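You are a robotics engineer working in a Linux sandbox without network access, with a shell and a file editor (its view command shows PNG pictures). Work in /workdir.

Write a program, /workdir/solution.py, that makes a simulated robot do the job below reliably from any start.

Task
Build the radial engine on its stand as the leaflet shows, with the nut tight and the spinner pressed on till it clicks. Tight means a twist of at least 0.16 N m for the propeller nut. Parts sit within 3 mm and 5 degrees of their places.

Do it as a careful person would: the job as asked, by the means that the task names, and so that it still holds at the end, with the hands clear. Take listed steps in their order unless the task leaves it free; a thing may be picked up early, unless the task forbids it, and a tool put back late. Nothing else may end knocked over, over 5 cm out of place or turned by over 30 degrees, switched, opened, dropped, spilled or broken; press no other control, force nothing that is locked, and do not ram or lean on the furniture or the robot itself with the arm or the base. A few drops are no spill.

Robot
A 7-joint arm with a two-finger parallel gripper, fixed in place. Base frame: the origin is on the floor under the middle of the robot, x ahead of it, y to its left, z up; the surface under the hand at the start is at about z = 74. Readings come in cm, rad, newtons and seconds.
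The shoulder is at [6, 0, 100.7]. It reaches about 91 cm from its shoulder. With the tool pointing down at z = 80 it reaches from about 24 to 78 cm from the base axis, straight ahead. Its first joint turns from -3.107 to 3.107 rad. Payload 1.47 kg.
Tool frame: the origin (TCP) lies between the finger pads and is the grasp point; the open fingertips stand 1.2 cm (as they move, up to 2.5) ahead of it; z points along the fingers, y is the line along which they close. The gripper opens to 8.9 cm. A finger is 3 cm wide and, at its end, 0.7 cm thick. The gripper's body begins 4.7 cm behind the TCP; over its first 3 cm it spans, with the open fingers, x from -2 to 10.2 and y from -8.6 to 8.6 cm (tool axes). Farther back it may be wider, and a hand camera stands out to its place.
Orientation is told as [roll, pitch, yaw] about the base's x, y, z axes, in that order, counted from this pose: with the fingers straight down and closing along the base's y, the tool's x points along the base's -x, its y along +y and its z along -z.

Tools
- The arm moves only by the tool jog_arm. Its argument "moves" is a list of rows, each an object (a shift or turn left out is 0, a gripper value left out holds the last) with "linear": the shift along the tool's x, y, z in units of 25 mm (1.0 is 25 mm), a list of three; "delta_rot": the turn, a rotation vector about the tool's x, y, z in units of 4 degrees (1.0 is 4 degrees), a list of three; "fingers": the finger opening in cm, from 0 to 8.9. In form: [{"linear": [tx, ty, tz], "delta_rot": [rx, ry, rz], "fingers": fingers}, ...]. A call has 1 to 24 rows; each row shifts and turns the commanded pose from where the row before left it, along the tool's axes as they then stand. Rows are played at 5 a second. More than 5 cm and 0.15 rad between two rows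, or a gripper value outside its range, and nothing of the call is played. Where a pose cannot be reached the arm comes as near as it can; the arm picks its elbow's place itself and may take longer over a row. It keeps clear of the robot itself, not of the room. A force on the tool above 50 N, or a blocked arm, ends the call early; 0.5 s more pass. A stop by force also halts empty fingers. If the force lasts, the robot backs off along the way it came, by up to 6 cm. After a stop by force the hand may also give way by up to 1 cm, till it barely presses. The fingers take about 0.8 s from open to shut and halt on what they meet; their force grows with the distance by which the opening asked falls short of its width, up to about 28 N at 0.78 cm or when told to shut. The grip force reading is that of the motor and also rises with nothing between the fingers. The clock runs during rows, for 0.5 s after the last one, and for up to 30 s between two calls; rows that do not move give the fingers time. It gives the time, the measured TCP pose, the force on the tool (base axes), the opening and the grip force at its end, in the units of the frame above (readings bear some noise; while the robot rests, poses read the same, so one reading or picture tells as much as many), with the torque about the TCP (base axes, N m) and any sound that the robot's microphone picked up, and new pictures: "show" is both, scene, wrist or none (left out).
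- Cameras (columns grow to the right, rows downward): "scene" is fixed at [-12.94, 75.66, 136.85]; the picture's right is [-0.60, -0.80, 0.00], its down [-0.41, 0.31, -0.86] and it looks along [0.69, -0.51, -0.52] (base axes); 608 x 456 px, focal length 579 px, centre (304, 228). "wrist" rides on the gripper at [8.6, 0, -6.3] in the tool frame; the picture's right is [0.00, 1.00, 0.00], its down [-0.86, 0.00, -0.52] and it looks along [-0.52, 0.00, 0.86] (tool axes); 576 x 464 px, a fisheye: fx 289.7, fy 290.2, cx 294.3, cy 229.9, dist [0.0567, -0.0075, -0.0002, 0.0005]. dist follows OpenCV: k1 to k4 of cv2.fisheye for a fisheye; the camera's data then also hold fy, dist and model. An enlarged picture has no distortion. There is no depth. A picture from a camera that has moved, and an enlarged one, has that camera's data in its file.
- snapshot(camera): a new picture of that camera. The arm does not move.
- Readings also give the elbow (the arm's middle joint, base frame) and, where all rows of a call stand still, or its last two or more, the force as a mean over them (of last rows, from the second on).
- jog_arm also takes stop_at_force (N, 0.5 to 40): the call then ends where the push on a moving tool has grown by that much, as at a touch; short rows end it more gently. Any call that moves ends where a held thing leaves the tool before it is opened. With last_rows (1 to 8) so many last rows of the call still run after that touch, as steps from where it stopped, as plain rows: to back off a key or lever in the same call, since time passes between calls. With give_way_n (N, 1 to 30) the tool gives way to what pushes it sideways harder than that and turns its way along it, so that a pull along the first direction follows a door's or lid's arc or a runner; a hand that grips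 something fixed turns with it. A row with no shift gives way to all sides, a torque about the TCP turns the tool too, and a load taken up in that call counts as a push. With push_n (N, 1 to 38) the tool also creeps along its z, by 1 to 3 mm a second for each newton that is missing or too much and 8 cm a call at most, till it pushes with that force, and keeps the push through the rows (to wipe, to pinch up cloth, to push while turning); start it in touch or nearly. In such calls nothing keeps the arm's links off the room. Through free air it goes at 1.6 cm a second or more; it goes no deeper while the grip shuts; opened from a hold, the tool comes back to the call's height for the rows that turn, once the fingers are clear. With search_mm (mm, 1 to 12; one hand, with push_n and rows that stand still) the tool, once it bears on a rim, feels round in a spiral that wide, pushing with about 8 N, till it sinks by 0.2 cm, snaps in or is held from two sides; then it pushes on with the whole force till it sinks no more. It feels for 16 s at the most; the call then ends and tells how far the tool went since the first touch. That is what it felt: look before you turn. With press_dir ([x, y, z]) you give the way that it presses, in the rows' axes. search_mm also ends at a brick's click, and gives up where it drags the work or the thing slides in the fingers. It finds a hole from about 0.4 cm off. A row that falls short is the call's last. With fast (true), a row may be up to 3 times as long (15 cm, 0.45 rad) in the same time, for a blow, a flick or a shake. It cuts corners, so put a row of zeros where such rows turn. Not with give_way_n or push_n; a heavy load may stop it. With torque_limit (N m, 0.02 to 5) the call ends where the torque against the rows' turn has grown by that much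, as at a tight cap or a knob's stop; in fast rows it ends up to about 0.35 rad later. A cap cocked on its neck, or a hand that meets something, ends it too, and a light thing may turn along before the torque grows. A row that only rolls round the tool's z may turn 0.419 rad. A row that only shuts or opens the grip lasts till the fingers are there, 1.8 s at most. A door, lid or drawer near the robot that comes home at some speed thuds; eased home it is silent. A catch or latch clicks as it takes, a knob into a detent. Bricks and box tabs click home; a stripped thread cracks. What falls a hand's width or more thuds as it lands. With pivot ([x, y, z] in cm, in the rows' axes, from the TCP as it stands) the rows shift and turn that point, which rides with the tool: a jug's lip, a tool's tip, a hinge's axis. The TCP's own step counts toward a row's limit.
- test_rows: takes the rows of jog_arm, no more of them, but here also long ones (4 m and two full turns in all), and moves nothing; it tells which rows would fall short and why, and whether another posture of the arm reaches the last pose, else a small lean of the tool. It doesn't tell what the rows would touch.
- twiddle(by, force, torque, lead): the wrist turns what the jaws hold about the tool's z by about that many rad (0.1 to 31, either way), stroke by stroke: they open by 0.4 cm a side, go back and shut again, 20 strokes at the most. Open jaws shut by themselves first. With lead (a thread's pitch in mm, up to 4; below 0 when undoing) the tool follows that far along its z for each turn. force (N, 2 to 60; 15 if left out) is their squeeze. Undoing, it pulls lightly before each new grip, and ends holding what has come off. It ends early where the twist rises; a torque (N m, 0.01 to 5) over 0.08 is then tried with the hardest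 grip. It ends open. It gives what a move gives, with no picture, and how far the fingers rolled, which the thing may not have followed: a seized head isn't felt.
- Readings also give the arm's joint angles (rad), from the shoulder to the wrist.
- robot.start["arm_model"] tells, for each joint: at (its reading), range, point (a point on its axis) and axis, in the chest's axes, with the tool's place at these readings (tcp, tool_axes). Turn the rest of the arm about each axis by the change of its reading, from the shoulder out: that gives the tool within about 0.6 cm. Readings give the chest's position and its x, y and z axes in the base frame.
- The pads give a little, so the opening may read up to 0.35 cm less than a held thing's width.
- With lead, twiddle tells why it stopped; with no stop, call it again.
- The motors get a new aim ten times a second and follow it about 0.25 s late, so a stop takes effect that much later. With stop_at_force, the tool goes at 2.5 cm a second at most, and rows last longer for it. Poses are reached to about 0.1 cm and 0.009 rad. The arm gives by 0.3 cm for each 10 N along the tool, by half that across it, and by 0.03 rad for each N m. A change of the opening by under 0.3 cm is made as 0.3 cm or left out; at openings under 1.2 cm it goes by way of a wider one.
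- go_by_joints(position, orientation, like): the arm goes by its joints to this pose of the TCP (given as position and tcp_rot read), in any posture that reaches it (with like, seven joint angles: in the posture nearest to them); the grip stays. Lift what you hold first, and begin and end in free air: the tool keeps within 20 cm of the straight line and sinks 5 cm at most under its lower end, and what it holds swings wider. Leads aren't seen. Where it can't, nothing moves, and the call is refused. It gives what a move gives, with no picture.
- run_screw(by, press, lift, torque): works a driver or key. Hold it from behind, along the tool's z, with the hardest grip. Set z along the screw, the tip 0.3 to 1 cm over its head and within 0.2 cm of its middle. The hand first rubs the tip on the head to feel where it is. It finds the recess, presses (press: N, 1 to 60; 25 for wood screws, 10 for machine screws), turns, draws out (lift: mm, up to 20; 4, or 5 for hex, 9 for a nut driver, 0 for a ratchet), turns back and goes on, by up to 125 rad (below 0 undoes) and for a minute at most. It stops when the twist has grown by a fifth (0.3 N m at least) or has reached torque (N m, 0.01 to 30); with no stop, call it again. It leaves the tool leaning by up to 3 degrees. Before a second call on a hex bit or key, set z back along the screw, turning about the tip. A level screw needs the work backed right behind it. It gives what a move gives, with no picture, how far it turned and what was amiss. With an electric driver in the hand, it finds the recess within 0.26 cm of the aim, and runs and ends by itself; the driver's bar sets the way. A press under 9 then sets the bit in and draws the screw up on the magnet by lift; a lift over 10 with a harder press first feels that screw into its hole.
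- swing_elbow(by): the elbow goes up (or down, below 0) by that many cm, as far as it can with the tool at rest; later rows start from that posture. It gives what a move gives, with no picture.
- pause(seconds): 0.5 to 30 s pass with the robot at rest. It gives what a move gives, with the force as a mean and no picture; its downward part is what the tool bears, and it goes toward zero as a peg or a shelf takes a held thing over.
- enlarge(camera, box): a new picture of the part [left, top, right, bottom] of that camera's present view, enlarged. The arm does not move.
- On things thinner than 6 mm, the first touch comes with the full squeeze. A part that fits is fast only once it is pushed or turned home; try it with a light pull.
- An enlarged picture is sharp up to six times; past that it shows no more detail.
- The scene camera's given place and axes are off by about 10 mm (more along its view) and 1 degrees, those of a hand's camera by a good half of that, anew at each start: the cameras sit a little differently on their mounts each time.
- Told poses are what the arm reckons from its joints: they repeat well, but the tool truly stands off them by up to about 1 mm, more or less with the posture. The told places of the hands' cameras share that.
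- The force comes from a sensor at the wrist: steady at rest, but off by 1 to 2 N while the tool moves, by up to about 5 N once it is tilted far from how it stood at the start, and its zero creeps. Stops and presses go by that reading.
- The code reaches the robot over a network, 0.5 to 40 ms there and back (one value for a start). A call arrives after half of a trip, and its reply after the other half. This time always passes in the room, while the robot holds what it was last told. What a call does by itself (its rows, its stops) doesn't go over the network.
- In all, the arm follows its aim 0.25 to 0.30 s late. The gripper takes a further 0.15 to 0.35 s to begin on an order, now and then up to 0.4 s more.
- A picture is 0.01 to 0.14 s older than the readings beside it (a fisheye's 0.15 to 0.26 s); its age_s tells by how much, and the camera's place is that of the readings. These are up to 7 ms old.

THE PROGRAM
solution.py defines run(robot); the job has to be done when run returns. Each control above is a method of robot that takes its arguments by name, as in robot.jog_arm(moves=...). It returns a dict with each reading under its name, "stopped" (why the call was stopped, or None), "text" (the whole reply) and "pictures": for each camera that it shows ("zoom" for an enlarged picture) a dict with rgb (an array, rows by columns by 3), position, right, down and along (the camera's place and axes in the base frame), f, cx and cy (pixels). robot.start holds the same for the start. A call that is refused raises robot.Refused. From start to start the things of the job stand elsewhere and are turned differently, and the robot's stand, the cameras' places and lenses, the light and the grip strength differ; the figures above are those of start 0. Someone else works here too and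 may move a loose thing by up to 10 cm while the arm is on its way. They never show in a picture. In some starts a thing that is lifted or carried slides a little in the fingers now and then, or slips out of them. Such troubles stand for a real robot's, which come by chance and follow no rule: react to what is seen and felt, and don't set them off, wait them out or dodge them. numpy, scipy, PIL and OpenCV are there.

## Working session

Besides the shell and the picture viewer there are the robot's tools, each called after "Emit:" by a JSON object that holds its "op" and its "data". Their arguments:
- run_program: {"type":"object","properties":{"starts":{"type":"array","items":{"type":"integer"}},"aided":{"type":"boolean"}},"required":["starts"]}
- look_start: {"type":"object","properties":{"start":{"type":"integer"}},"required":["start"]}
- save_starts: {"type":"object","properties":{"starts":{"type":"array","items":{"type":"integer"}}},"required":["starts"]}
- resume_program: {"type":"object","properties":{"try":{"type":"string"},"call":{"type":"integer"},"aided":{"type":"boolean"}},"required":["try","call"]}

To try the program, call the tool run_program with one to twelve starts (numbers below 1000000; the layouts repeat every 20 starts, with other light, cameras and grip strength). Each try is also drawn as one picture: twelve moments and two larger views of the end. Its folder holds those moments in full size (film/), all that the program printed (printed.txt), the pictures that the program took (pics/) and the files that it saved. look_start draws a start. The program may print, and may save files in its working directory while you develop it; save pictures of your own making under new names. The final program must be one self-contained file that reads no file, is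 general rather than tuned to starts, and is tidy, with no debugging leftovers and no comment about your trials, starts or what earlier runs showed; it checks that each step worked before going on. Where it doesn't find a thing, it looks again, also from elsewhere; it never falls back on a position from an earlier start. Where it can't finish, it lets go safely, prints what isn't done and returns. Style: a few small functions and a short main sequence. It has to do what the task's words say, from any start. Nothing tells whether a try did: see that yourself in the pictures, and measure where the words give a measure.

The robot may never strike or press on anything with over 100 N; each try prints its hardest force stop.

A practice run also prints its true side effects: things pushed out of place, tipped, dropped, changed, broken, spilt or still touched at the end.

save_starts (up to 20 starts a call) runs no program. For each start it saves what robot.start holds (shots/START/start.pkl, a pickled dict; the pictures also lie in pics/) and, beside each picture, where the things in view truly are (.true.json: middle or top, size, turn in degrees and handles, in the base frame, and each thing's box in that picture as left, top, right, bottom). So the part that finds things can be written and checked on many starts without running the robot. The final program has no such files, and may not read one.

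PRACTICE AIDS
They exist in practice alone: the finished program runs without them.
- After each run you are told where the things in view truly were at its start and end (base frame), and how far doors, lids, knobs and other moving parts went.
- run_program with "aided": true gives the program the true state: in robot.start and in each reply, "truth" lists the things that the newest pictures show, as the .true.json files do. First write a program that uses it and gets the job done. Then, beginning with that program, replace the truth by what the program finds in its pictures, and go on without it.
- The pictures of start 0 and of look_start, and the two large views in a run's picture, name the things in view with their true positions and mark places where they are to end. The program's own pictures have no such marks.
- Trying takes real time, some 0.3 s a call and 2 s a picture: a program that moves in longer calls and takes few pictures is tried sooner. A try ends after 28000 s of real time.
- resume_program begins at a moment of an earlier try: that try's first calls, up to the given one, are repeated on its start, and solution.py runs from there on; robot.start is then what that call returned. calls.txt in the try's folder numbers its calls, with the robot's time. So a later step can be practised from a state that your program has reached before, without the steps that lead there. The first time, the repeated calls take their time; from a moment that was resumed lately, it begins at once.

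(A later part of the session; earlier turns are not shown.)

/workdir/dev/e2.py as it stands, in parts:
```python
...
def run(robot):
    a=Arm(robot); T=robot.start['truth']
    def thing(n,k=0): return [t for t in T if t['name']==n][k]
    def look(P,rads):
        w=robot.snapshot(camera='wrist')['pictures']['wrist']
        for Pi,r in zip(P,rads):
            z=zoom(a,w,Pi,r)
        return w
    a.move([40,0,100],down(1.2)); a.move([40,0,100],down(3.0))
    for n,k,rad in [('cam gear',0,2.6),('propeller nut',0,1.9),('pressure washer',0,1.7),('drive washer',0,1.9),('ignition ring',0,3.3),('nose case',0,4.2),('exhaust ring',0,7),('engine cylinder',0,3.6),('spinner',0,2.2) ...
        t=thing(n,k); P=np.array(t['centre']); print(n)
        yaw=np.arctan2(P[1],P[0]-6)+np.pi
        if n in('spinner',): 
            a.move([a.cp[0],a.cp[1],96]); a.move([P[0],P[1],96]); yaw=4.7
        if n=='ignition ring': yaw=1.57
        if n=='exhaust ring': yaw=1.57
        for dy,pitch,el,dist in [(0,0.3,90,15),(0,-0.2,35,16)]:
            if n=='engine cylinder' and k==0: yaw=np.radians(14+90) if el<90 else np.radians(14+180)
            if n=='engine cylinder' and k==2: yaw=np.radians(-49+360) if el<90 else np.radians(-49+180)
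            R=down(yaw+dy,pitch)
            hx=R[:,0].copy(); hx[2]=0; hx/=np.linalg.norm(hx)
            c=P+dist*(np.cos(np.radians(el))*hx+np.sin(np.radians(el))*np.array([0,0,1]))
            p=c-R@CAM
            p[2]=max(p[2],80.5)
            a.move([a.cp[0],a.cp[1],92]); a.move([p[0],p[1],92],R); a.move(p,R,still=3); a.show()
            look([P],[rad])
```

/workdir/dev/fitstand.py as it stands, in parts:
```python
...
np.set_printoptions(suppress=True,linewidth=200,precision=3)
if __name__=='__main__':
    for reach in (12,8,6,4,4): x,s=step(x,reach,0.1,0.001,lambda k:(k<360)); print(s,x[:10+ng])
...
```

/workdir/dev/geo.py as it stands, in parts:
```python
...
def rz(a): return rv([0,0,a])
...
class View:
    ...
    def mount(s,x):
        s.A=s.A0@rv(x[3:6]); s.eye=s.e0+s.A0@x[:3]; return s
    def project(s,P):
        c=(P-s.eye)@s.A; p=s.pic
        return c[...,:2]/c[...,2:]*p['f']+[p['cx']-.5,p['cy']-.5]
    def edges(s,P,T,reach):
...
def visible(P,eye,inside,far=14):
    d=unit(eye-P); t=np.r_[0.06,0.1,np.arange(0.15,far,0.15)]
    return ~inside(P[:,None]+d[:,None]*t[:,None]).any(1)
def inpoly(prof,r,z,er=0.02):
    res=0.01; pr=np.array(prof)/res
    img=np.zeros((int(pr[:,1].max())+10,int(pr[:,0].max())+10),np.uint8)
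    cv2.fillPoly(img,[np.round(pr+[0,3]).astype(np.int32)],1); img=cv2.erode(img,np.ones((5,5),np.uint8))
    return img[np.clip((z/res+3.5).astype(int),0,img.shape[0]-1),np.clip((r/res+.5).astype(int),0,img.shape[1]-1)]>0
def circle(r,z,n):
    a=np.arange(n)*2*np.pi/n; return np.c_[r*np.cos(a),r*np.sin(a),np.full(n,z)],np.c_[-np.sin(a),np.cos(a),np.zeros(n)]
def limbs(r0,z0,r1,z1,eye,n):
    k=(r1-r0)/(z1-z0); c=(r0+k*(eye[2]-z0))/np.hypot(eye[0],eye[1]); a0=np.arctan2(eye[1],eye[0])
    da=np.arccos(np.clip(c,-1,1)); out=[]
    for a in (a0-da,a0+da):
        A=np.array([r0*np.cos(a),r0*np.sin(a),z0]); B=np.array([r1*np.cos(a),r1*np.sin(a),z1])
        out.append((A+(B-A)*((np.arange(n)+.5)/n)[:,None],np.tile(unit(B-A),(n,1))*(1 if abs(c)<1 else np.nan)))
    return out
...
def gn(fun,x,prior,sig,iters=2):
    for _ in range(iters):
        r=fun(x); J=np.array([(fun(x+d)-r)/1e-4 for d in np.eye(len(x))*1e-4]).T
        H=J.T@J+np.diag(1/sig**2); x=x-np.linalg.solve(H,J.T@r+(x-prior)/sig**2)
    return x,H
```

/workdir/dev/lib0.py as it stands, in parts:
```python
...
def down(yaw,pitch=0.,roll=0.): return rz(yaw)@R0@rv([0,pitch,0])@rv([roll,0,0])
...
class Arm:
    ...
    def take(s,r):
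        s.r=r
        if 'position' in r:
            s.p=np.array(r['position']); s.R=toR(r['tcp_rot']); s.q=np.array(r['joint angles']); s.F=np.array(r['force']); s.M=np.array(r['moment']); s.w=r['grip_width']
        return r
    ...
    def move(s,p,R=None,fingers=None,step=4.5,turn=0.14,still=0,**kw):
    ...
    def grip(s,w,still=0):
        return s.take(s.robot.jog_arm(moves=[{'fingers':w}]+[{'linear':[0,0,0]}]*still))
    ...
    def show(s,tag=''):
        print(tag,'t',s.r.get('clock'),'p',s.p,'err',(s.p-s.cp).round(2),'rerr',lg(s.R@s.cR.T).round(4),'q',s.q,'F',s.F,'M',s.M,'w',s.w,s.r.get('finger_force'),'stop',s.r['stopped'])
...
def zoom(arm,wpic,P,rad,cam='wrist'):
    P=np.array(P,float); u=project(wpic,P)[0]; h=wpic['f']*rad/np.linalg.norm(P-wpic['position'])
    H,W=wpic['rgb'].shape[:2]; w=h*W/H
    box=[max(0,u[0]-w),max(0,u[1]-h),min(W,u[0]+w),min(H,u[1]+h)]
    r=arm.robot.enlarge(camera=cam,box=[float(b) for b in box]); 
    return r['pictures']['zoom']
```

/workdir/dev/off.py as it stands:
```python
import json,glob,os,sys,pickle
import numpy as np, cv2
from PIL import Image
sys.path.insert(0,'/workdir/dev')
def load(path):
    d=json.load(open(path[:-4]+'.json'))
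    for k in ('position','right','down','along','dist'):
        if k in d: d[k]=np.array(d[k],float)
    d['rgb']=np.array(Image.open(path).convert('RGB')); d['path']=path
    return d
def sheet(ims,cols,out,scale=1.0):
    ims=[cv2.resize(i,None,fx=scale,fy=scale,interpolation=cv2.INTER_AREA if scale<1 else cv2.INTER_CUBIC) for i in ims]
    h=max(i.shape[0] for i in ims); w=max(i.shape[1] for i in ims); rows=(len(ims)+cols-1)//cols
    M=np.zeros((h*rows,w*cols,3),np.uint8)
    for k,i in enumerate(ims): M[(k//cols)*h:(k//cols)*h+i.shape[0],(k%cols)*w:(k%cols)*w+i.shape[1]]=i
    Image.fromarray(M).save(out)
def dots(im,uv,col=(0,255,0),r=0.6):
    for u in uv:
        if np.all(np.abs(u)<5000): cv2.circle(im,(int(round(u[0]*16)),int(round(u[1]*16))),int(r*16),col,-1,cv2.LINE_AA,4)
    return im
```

View /workdir/v/a.png

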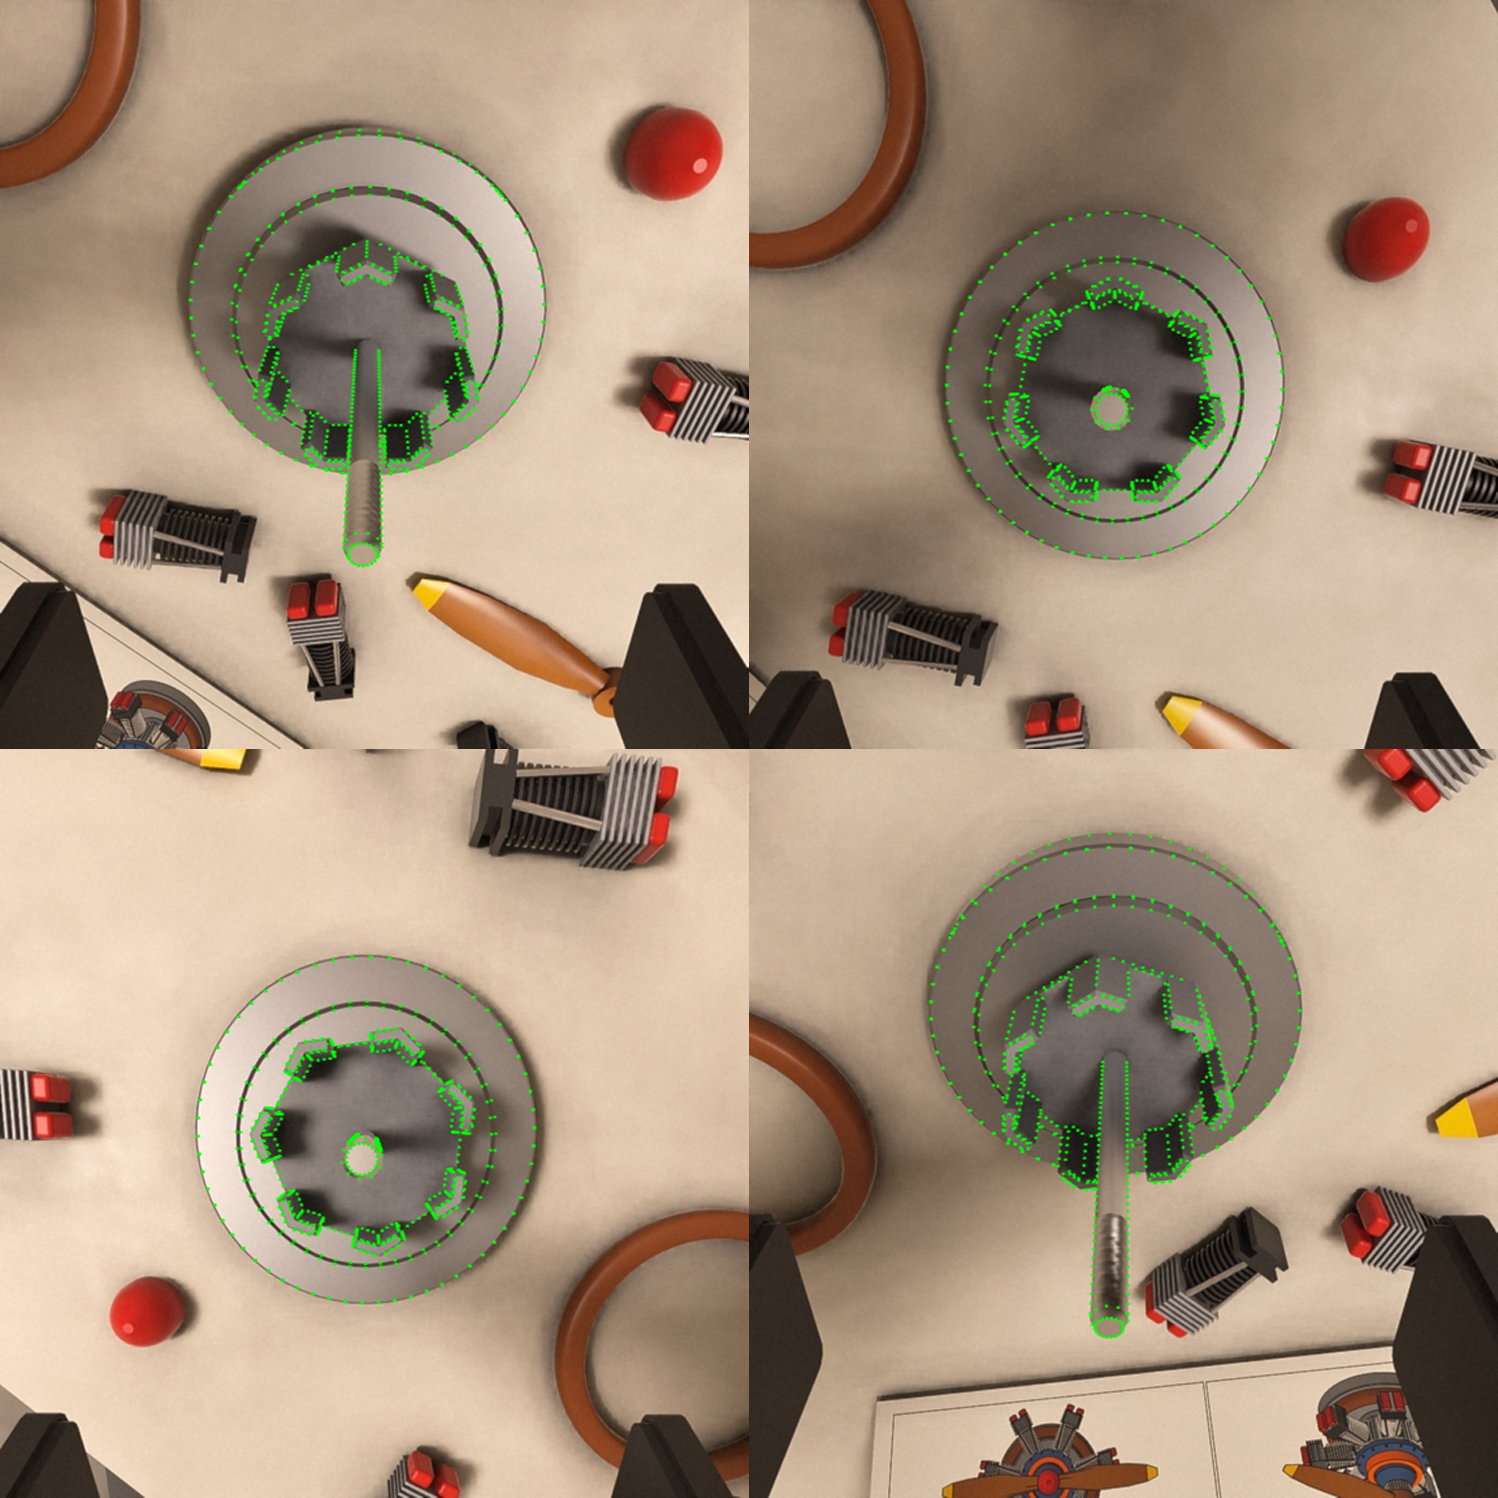

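```bash
cd /workdir/dev; cat > fitround.py <<'EOF'
from off import *
from geo import *
np.set_printoptions(suppress=True,linewidth=200,precision=3)
Z=sorted(glob.glob('/workdir/runs/004_start0/pics/*zoom.png'))
he=np.load('xs.npy')[4:10]
T={t['name']:t for t in json.load(open('/workdir/shots/0/pics/000_scene.true.json'))['things']}
parts={'cam gear':([0,1],[(1.6,0),(1.6,1.1),(.8,1.1),(.8,3.4),(.55,3.4),(.45,3.3)]),
'propeller nut':([2],[(1.33,0),(1.33,1.1),(.55,1.1),(.45,1.0)]),
'pressure washer':([4,5],[(1.1,0),(1.1,.8),(.55,.8),(.45,.7)]),
'drive washer':([6,7],[(1.33,0),(1.33,1.0),(.55,1.0),(.45,.9)]),
'ignition ring':([8,9],[(2.8,0),(2.8,1),(2.1,1),(1.98,.85)]),
'nose case':([10,11],[(3.6,0),(3.6,.3),(1.9,1.0),(1.9,2.0),(1.2,3.0),(.55,3),(.45,2.9)]),
'spinner':([16,17],[(1.4,0),(1.4,1.0),(1.15,1.8),(.7,2.5),(.2,2.9)]),
'two-blade propeller':([20,21],[(1.35,0),(1.35,1.3),(.55,1.3),(.45,1.2)])}
ims=[]
for name,(idx,prof) in parts.items():
    V=[View(load(Z[i])) for i in idx]; g0=np.ravel(prof); x=np.r_[T[name]['centre'][:2],np.zeros(3*len(V)),g0]; x0=x.copy(); o=2+3*len(V)
    def model(x,eye):
        pr=x[o:].reshape(-1,2); E=[circle(r,z,60) for r,z in pr]
        for (r0,z0),(r1,z1) in zip(pr,pr[1:]):
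            if z1-z0>0.2: E+=limbs(r0,z0,r1,z1,eye,10)
            else: E+=[(np.zeros((20,3)),np.full((20,3),np.nan))]
        return np.vstack([e[0] for e in E]),np.vstack([e[1] for e in E])
    for reach in (16,12,8,6,6,4,4,3,3,2,2,1.5,1,1):
        D=[]; pr=x[o:].reshape(-1,2); c=np.r_[x[:2],74]
        for i,v in enumerate(V):
            v.mount(he+np.r_[x[2+3*i:5+3*i],0,0,0]); eye=v.eye-c; P,Tt=model(x,eye)
            ins=lambda P:inpoly(np.vstack([pr,[pr[-1,0] if name!='spinner' else 0,pr[-1,1]],[pr[-1,0] if name!='spinner' else 0,0]]),np.hypot(P[...,0],P[...,1]),P[...,2])
            k=np.flatnonzero(visible(P,eye,ins,8)&np.isfinite(Tt[:,0]))
            u,n,w=v.edges(P[k]+c,Tt[k],reach); r=((v.project(P[k]+c)-u)*n).sum(1); D.append((k,u,n,np.sqrt(w/(1+(r/reach*1.5)**2))/reach,eye))
        def fun(x):
            return np.concatenate([((v.mount(he+np.r_[x[2+3*i:5+3*i],0,0,0]).project(model(x,d[4])[0][d[0]]+np.r_[x[:2],74])-d[1])*d[2]).sum(1)*d[3] for i,(v,d) in enumerate(zip(V,D))])
        sg=np.full(len(g0),0.1 if reach<10 else 0.003); sg[1]=1e-4
        top=np.flatnonzero(g0[1::2]==g0[1::2].max())*2+1; sg[top]=0.002
        x,_=gn(fun,x,x0,np.r_[1,1,[0.03]*(3*len(V)),sg],1)
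    print(name,x[:2]-x0[:2],x[2:o],x[o:].reshape(-1,2).round(2).tolist())
    v=V[-1]; fun(x); ims.append(dots(v.pic['rgb'].copy(),v.project(model(x,D[-1][4])[0][D[-1][0]]+np.r_[x[:2],74]),r=1)[40:520,60:520])
sheet(ims,4,'/workdir/v/a.png',0.8)
EOF
time python3 fitround.py
```

```text
cam gear [0.006 0.102] [ 0.004  0.033  0.018 -0.004 -0.061  0.012] [[1.7, -0.0], [1.66, 1.17], [0.85, 1.16], [0.86, 3.4], [0.54, 3.4], [0.44, 3.29]]
propeller nut [-0.016  0.093] [ 0. -0.  0.] [[1.33, 0.0], [1.37, 1.1], [0.52, 1.1], [0.45, 0.99]]
pressure washer [-0.02   0.113] [-0.01   0.024  0.008  0.011 -0.049  0.016] [[1.12, -0.0], [1.11, 0.8], [0.54, 0.8], [0.44, 0.7]]
drive washer [0.047 0.152] [-0.011  0.022  0.013  0.011 -0.036  0.003] [[1.35, -0.0], [1.34, 1.0], [0.52, 1.0], [0.43, 0.92]]
ignition ring [0.02  0.174] [-0.023  0.018  0.005  0.023 -0.03   0.005] [[2.82, 0.0], [2.82, 1.0], [2.05, 1.0], [2.07, 0.88]]
nose case [-0.01   0.148] [-0.011  0.018  0.029  0.011 -0.043  0.01 ] [[3.64, -0.0], [3.63, 0.47], [2.02, 0.78], [2.02, 2.09], [1.26, 3.0], [0.54, 3.0], [0.4, 2.92]]
spinner [0.006 0.121] [-0.01  -0.008  0.025  0.01  -0.046  0.053] [[1.41, -0.0], [1.41, 0.98], [1.17, 1.77], [0.72, 2.47], [0.2, 2.9]]
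two-blade propeller [-0.033  0.13 ] [ 0.005  0.03   0.047 -0.005 -0.032 -0.025] [[1.32, -0.0], [1.31, 1.3], [0.54, 1.3], [0.44, 1.2]]
real	0m2.914s
user	0m2.976s
sys	0m0.119s
```

View /workdir/v/a.png

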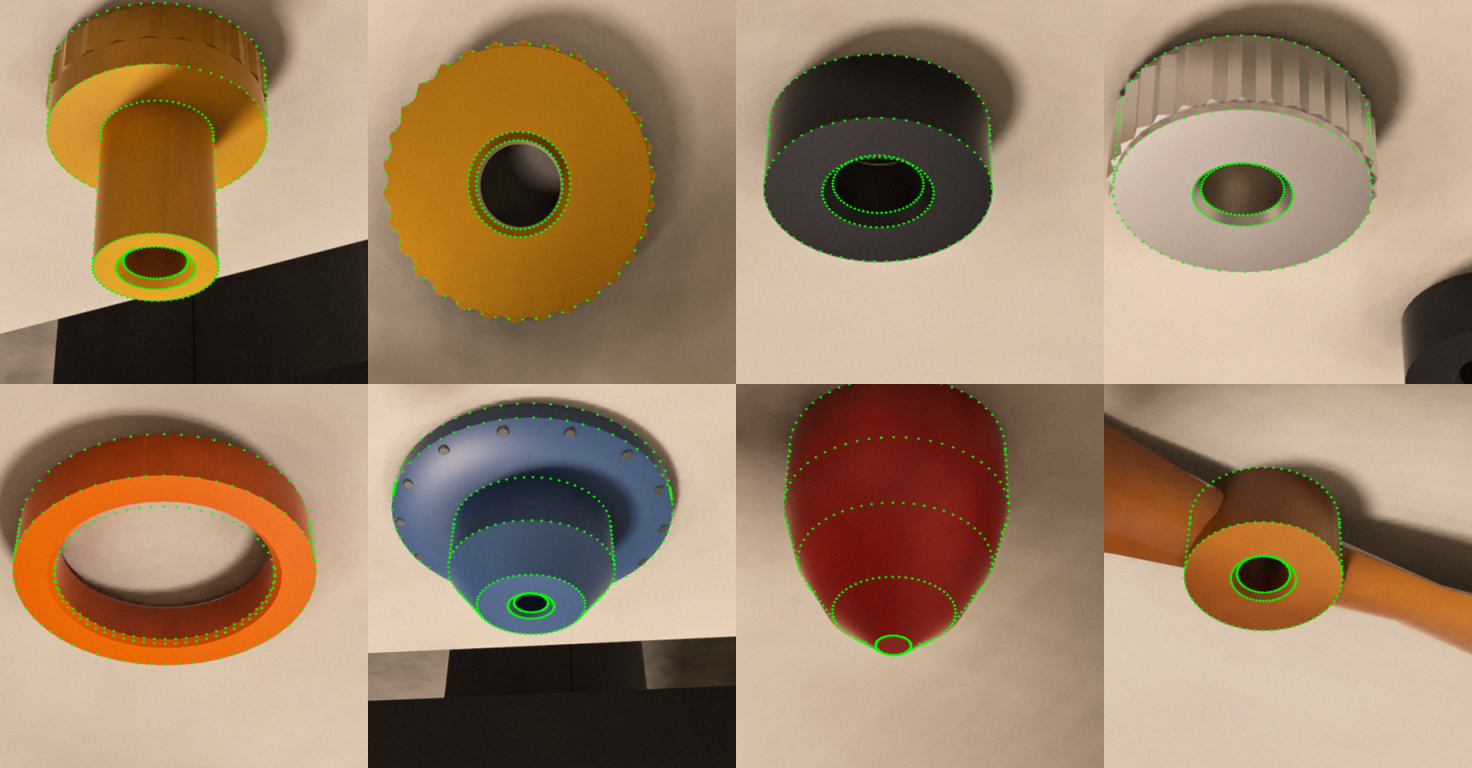

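```bash
cd /workdir/dev; cat > rect.py <<'EOF'
from off import *
from geo import *
Z=sorted(glob.glob('/workdir/runs/004_start0/pics/*zoom.png'))
he=np.load('xs.npy')[4:10]
def rect(v,o,ex,ey,xr,yr,s=120,grid=0.5):
    xs=np.arange(xr[0],xr[1],1/s); ys=np.arange(yr[1],yr[0],-1/s)
    P=o+xs[None,:,None]*ex+ys[:,None,None]*ey; u=v.project(P).astype(np.float32)
    im=cv2.remap(v.pic['rgb'],u[...,0],u[...,1],cv2.INTER_CUBIC); im=(255*(im/255.)**0.6).astype(np.uint8)
    for x in np.arange(np.ceil(xr[0]/grid)*grid,xr[1],grid):
        cv2.putText(im,f'{x:g}',(int((x-xr[0])*s)-8,12),0,0.4,(0,0,255),1)
        for y in np.arange(np.ceil(yr[0]/grid)*grid,yr[1],grid):
            cv2.drawMarker(im,(int(round((x-xr[0])*s)),int(round((yr[1]-y)*s))),(0,255,0),0,7,1); cv2.putText(im,f'{y:g}',(0,int((yr[1]-y)*s)+4),0,0.4,(0,0,255),1)
    return im
if __name__=='__main__':
    R=rz(np.radians(14)); o=np.array([40.9,7.33,74.08]); ex,ey,ez=R.T
    a=rect(View(load(Z[14])).mount(he),o+2.4*ez,ex,ey,(-3.7,3.7),(-1.6,1.6),200)
    v=View(load(Z[15])).mount(he); print((v.eye-o)@R)
    b=rect(v,o+1.25*ey,ex,ez,(-3.7,3.7),(-.4,2.8),200)
    sheet([a,b],1,'/workdir/v/a.png')
EOF
python3 rect.py
```

```text
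[ -0.08990516 -13.28184138  11.30681635]
```

View /workdir/v/a.png

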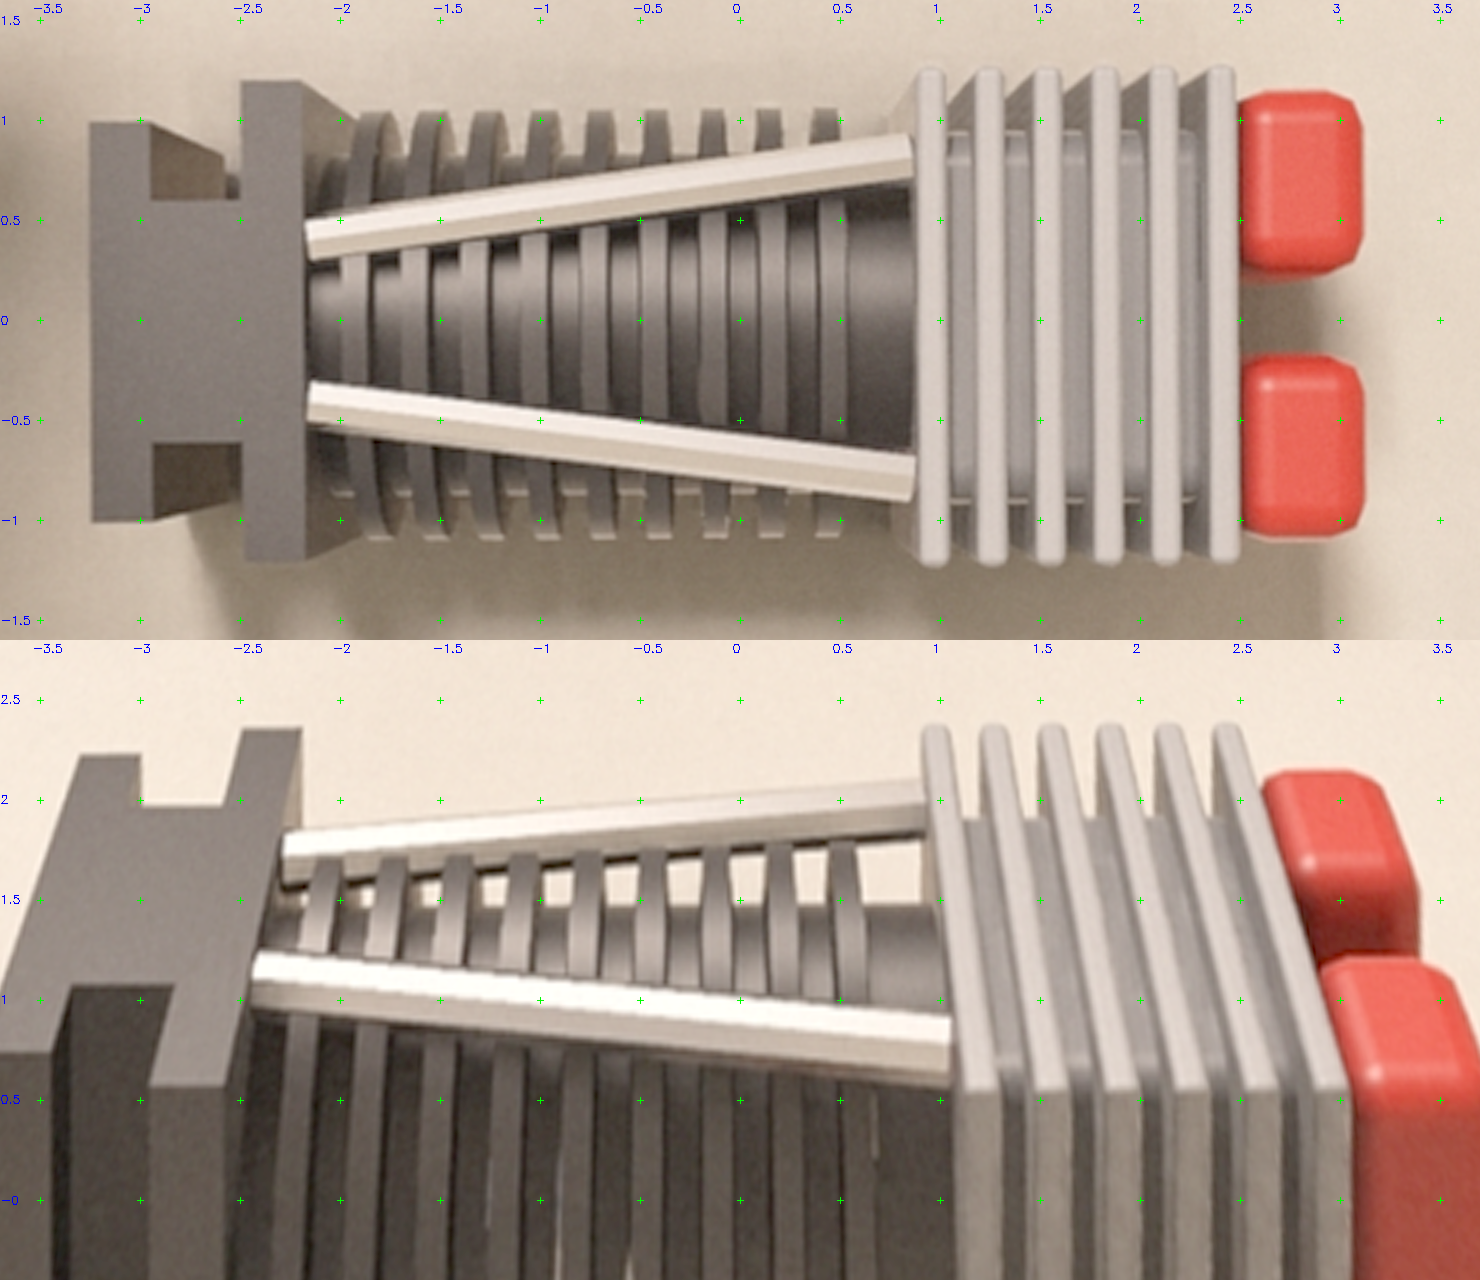

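```bash
cd /workdir; cat > dev/e4.py <<'EOF'
def run(robot):
    np.set_printoptions(suppress=True,linewidth=200)
    a=Arm(robot); sc=robot.start['pictures']['scene']
    a.move([40,0,105],down(1.2)); a.move([45,-10,95],down(2.9))
    for w in (8.9,7,5.5,4,2.6,1.5,0):
        a.move([47,-5,77.3],fingers=w,still=5)
        a.move([47,-5,74.5],step=0.2,stop_at_force=4); a.show(f'w{w}'); 
        if w==2.6: print(a.r['text'])
        a.take(robot.pause(seconds=0.5)); print('   ',a.p,a.F)
        a.move(a.cp+[0,0,1],still=3); print('   ',a.p-a.cp)
    a.move([47,-5,100]); a.move([40,20,108],down(3.5))
    P=sc['position']+60*sc['along']+3*sc['down']
    for x in (sc['right'],-sc['along']):
        R=np.array([x,np.cross(sc['down'],x),sc['down']]).T; R=Rot.from_matrix(R).as_matrix()
        a.move(P,R,still=3); a.show()
        for w in (8.9,2.5):
            a.grip(w,5); 
            z=zoom(a,sc,P-8*sc['down'],13,'scene'); pickle.dump((z,a.p,a.R),open(f'g{x[0]>-.65}{w}.pkl','wb'))
EOF
cat dev/lib0.py dev/e4.py > solution.py
```

```text
(no output)
```

Emit:
{"op": "run_program", "data": {"starts": [0]}}

```text
start 0: the program ran to its end; ended at 71 s after 42 calls; force stops 0; side effects: none; picture: runs/006_start0/film.png
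truly, at the start (base frame, cm): exhaust ring middle [55.4, 3.5, 74.7], turned -147.0 degrees; cam gear middle [39.0, -16.2, 75.7], turned -39.0 degrees; nose case middle [40.3, -3.1, 75.5], turned 31.0 degrees; ignition ring middle [65.3, -12.5, 74.5], turned -83.0 degrees; drive washer middle [57.9, -17.6, 74.5], turned 101.0 degrees; two-blade propeller middle [54.7, 44.9, 74.6], turned -74.0 degrees; pressure washer middle [53.4, -19.2, 74.4], turned -92.0 degrees; engine cylinder middle [40.9, 7.2, 75.2], turned 14.0 degrees; engine cylinder middle [64.9, 22.6, 75.2], turned -51.0 degrees; engine cylinder middle [42.8, 31.7, 75.2], turned -49.0 degrees; engine cylinder middle [39.2, 44.2, 75.2], turned -80.0 degrees; engine cylinder middle [64.0, 31.5, 75.2], turned -120.0 degrees; engine cylinder middle [54.8, 62.3, 75.2], turned 178.0 degrees; engine cylinder middle [62.8, 46.5, 75.2], turned 94.0 degrees; propeller nut middle [46.6, -14.4, 74.5], turned -58.0 degrees; spinner middle [40.5, 21.8, 75.4], turned -78.0 degrees
truly, at the end (base frame, cm): exhaust ring middle [55.4, 3.5, 74.7], turned -147.0 degrees; cam gear middle [39.0, -16.2, 75.7], turned -39.0 degrees; nose case middle [40.3, -3.1, 75.5], turned 31.0 degrees; ignition ring middle [65.3, -12.5, 74.5], turned -83.0 degrees; drive washer middle [57.9, -17.6, 74.5], turned 101.0 degrees; two-blade propeller middle [54.7, 44.9, 74.6], turned -74.0 degrees; pressure washer middle [53.4, -19.2, 74.4], turned -92.0 degrees; engine cylinder middle [40.9, 7.2, 75.2], turned 14.0 degrees; engine cylinder middle [64.9, 22.6, 75.2], turned -51.0 degrees; engine cylinder middle [42.8, 31.7, 75.2], turned -49.0 degrees; engine cylinder middle [39.2, 44.2, 75.2], turned -80.0 degrees; engine cylinder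 middle [64.0, 31.5, 75.2], turned -120.0 degrees; engine cylinder middle [54.8, 62.3, 75.2], turned 178.0 degrees; engine cylinder middle [62.8, 46.5, 75.2], turned 94.0 degrees; propeller nut middle [46.6, -14.4, 74.5], turned -58.0 degrees; spinner middle [40.5, 21.8, 75.4], turned -78.0 degrees
4 t 29.8 p [47.   -5.02 76.41] err [0. 0. 0.] rerr [0. 0. 0.] q [-0.848  0.288  0.688  2.443 -0.38   0.506  0.398] F [-0.5  0.1  0.7] M [ 0.02 -0.02  0.  ] w 4.0 0.1 stop stopped in row 7: the force on the tool changed by as much as was asked; the commanded pose now lies on the row's line, as far along as the tool got
    [47.01 -5.03 76.41] [0.3 0.1 0.4]
    [-0.05 -0.02 -0.06]
w2.6 t 35.6 p [46.96 -5.   76.49] err [0. 0. 0.] rerr [0. 0. 0.] q [-0.846  0.283  0.688  2.447 -0.372  0.508  0.393] F [-0.1  0.2  0.5] M [-0.02 -0.03  0.01] w 2.6 0.0 stop stopped in row 6: the force on the tool changed by as much as was asked; the commanded pose now lies on the row's line, as far along as the tool got
clock: 35.6
position: [46.96, -5.0, 76.49]
tcp_rot: [0.0, -0.004, 2.899]
force: [-0.1, 0.2, 0.5]
moment: [-0.02, -0.03, 0.01]
grip_width: 2.6
finger_force: 0.0
joint angles: [-0.846, 0.283, 0.688, 2.447, -0.372, 0.508, 0.393]
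elbow: [16.51, -6.8, 127.7]
joints allow a turn about the tool's z of: [2.967, -4.014]
chest position: [-0.01, 0.0, 100.69]
chest axes: [[1.0, 0.0, 0.0], [0.0, 1.0, 0.0], [0.0, 0.0, 1.0]]
stopped in row 6: the force on the tool changed by as much as was asked; the commanded pose now lies on the row's line, as far along as the tool got
    [46.95 -5.02 76.49] [0.  0.1 0.3]
    [-0.06  0.   -0.02]
w1.5 t 41.4 p [47.02 -4.97 76.53] err [0. 0. 0.] rerr [0. 0. 0.] q [-0.841  0.283  0.682  2.445 -0.37   0.508  0.393] F [0.  0.  0.3] M [0. 0. 0.] w 1.48 0.1 stop stopped in row 6: the force on the tool changed by as much as was asked; the commanded pose now lies on the row's line, as far along as the tool got
    [47.02 -4.98 76.53] [ 0.1  0.2 -0.3]
    [-0.03 -0.01 -0.06]
w0 t 47.3 p [47.   -5.05 76.43] err [0. 0. 0.] rerr [0. 0. 0.] q [-0.836  0.284  0.675  2.445 -0.37   0.506  0.391] F [-0.1  0.3  0.8] M [-0.06  0.02  0.01] w 0.0 22.9 stop stopped in row 6: the force on the tool changed by as much as was asked; the commanded pose now lies on the row's line, as far along as the tool got
    [47.01 -5.05 76.43] [-0.1  0.3  0.2]
    [-0.02  0.   -0.03]
 t 58.5 p [ 26.94  45.87 103.26] err [-0.05  0.04 -0.05] rerr [-0.002  -0.0027  0.0018] q [-1.035 -0.934  1.318  1.775  1.335  1.981  2.541] F [ 0.2  0.  -0.1] M [-0.01  0.04  0.01] w 0.0 22.6 stop None
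 t 65.4 p [ 26.9   45.85 103.21] err [-0.09  0.02 -0.1 ] rerr [ 0.4176 -0.3217  0.8758] q [-1.11  -1.145  1.192  1.773  1.503  2.178  3.061] F [-0.5  0.5 -0.4] M [-0.04 -0.03  0.02] w 2.48 0.1 stop None
```

```bash
cd /workdir; d=$(ls -d runs/* | tail -1); ls $d; head -34 $d/printed.txt | cut -c1-250
```

```text
calls.txt
film
film.png
gFalse2.5.pkl
gFalse8.9.pkl
gTrue2.5.pkl
gTrue8.9.pkl
pics
printed.txt
solution.py
w8.9 t 11.1 p [46.96 -5.01 75.22] err [0. 0. 0.] rerr [0. 0. 0.] q [-0.834  0.326  0.663  2.443 -0.45   0.478  0.454] F [ 0.1 -0.4  0.6] M [0.04 0.03 0.02] w 8.88 0.0 stop stopped in row 12: the force on the tool changed by as much as was asked; the 
    [46.96 -5.01 75.22] [ 0.3 -0.4  0.5]
    [0.   0.   0.01]
w7 t 17.7 p [47.04 -4.98 75.87] err [0. 0. 0.] rerr [0. 0. 0.] q [-0.843  0.309  0.679  2.44  -0.412  0.496  0.422] F [-0.5 -0.2  0.8] M [ 0.02 -0.01  0.02] w 6.99 0.1 stop stopped in row 10: the force on the tool changed by as much as was asked; the
    [47.04 -4.98 75.87] [-0.1  0.2  0.6]
    [ 0.01 -0.05 -0.1 ]
w5.5 t 23.8 p [47.02 -5.01 76.2 ] err [0. 0. 0.] rerr [0. 0. 0.] q [-0.846  0.297  0.684  2.442 -0.393  0.503  0.408] F [-0.2  0.1  0.3] M [-0.02 -0.04  0.  ] w 5.49 0.1 stop stopped in row 8: the force on the tool changed by as much as was asked; th
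    [47.02 -5.03 76.2 ] [0.  0.  0.5]
    [-0.01 -0.02 -0.1 ]
w4 t 29.8 p [47.   -5.02 76.41] err [0. 0. 0.] rerr [0. 0. 0.] q [-0.848  0.288  0.688  2.443 -0.38   0.506  0.398] F [-0.5  0.1  0.7] M [ 0.02 -0.02  0.  ] w 4.0 0.1 stop stopped in row 7: the force on the tool changed by as much as was asked; the c
    [47.01 -5.03 76.41] [0.3 0.1 0.4]
    [-0.05 -0.02 -0.06]
w2.6 t 35.6 p [46.96 -5.   76.49] err [0. 0. 0.] rerr [0. 0. 0.] q [-0.846  0.283  0.688  2.447 -0.372  0.508  0.393] F [-0.1  0.2  0.5] M [-0.02 -0.03  0.01] w 2.6 0.0 stop stopped in row 6: the force on the tool changed by as much as was asked; the
clock: 35.6
position: [46.96, -5.0, 76.49]
tcp_rot: [0.0, -0.004, 2.899]
force: [-0.1, 0.2, 0.5]
moment: [-0.02, -0.03, 0.01]
grip_width: 2.6
finger_force: 0.0
joint angles: [-0.846, 0.283, 0.688, 2.447, -0.372, 0.508, 0.393]
elbow: [16.51, -6.8, 127.7]
joints allow a turn about the tool's z of: [2.967, -4.014]
chest position: [-0.01, 0.0, 100.69]
chest axes: [[1.0, 0.0, 0.0], [0.0, 1.0, 0.0], [0.0, 0.0, 1.0]]
stopped in row 6: the force on the tool changed by as much as was asked; the commanded pose now lies on the row's line, as far along as the tool got
    [46.95 -5.02 76.49] [0.  0.1 0.3]
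    [-0.06  0.   -0.02]
w1.5 t 41.4 p [47.02 -4.97 76.53] err [0. 0. 0.] rerr [0. 0. 0.] q [-0.841  0.283  0.682  2.445 -0.37   0.508  0.393] F [0.  0.  0.3] M [0. 0. 0.] w 1.48 0.1 stop stopped in row 6: the force on the tool changed by as much as was asked; the commanded 
    [47.02 -4.98 76.53] [ 0.1  0.2 -0.3]
    [-0.03 -0.01 -0.06]
w0 t 47.3 p [47.   -5.05 76.43] err [0. 0. 0.] rerr [0. 0. 0.] q [-0.836  0.284  0.675  2.445 -0.37   0.506  0.391] F [-0.1  0.3  0.8] M [-0.06  0.02  0.01] w 0.0 22.9 stop stopped in row 6: the force on the tool changed by as much as was asked; the 
    [47.01 -5.05 76.43] [-0.1  0.3  0.2]
    [-0.02  0.   -0.03]
```

```bash
cd /workdir/dev; cat > t2.py <<'EOF'
from rect import *
ims=[]
for f in ('gTrue2.5','gFalse2.5','gFalse8.9'):
    z,p,R=pickle.load(open(f'/workdir/runs/006_start0/{f}.pkl','rb')); v=View(z); d=(p-v.eye)@R; print(d)
    ims.append(rect(v,p,R[:,0] if abs(d[0])<abs(d[1]) else R[:,1],-R[:,2],(-11,13),(-4,20),25,2))
sheet(ims,3,'/workdir/v/a.png')
EOF
python3 t2.py
```

```text
[  0.08636502 -59.94960633   3.28491128]
[-31.19801328 -51.23014357   3.60407514]
[-31.19801328 -51.23014357   3.60407514]
```

View /workdir/v/a.png

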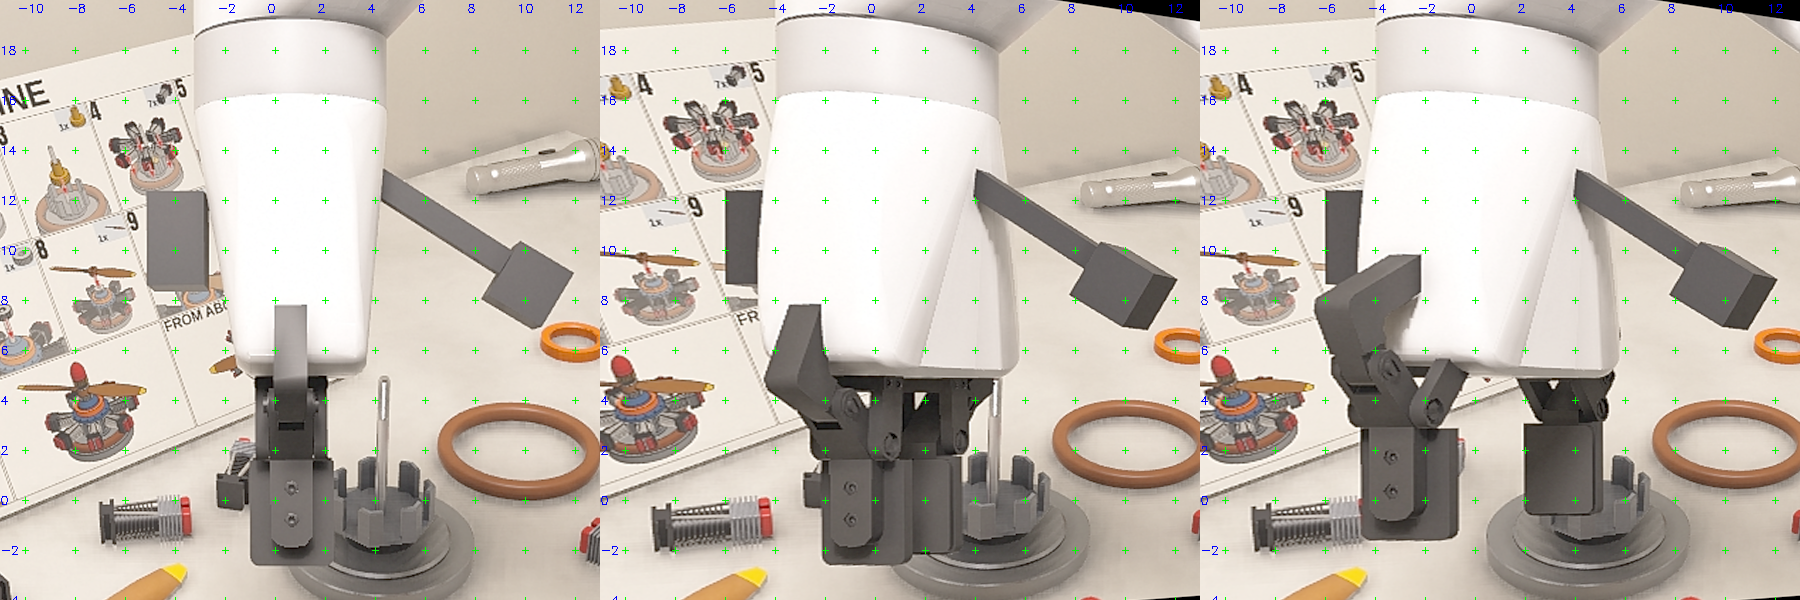

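```bash
cd /workdir; cat > dev/e5.py <<'EOF'
CAM=np.array([8.6,0,-6.3])
def run(robot):
    np.set_printoptions(suppress=True,linewidth=200)
    a=Arm(robot); T=robot.start['truth']; pickle.dump(T,open('truth.pkl','wb'))
    P=np.array([t['centre'] for t in T]); az=np.arctan2(P[:,1],P[:,0]-6); a0=(az.min()+az.max())/2
    azs=a0+np.array([-2,-1,0,1,2])*0.36
    now=np.arctan2(a.p[1],a.p[0]-6)
    if now>a0: azs=azs[::-1]
    sg=-1 if a.q[6]>0 else 1
    y0=0. if sg<0 else 2*np.pi
    a.move([a.p[0],a.p[1],106],down(y0+(now+np.pi+sg*np.pi/2-y0)/2))
    for z in azs:
        R=down(z+np.pi+sg*np.pi/2,0.25)
        c=np.array([6+54*np.cos(z),54*np.sin(z),113])
        a.move(c-R@CAM,R,still=3,show='wrist')
        if np.abs(a.p-a.cp).max()>0.3 or np.abs(a.R-a.cR).max()>0.03: a.show()
EOF
cat dev/lib0.py dev/e5.py > solution.py
```

```text
(no output)
```

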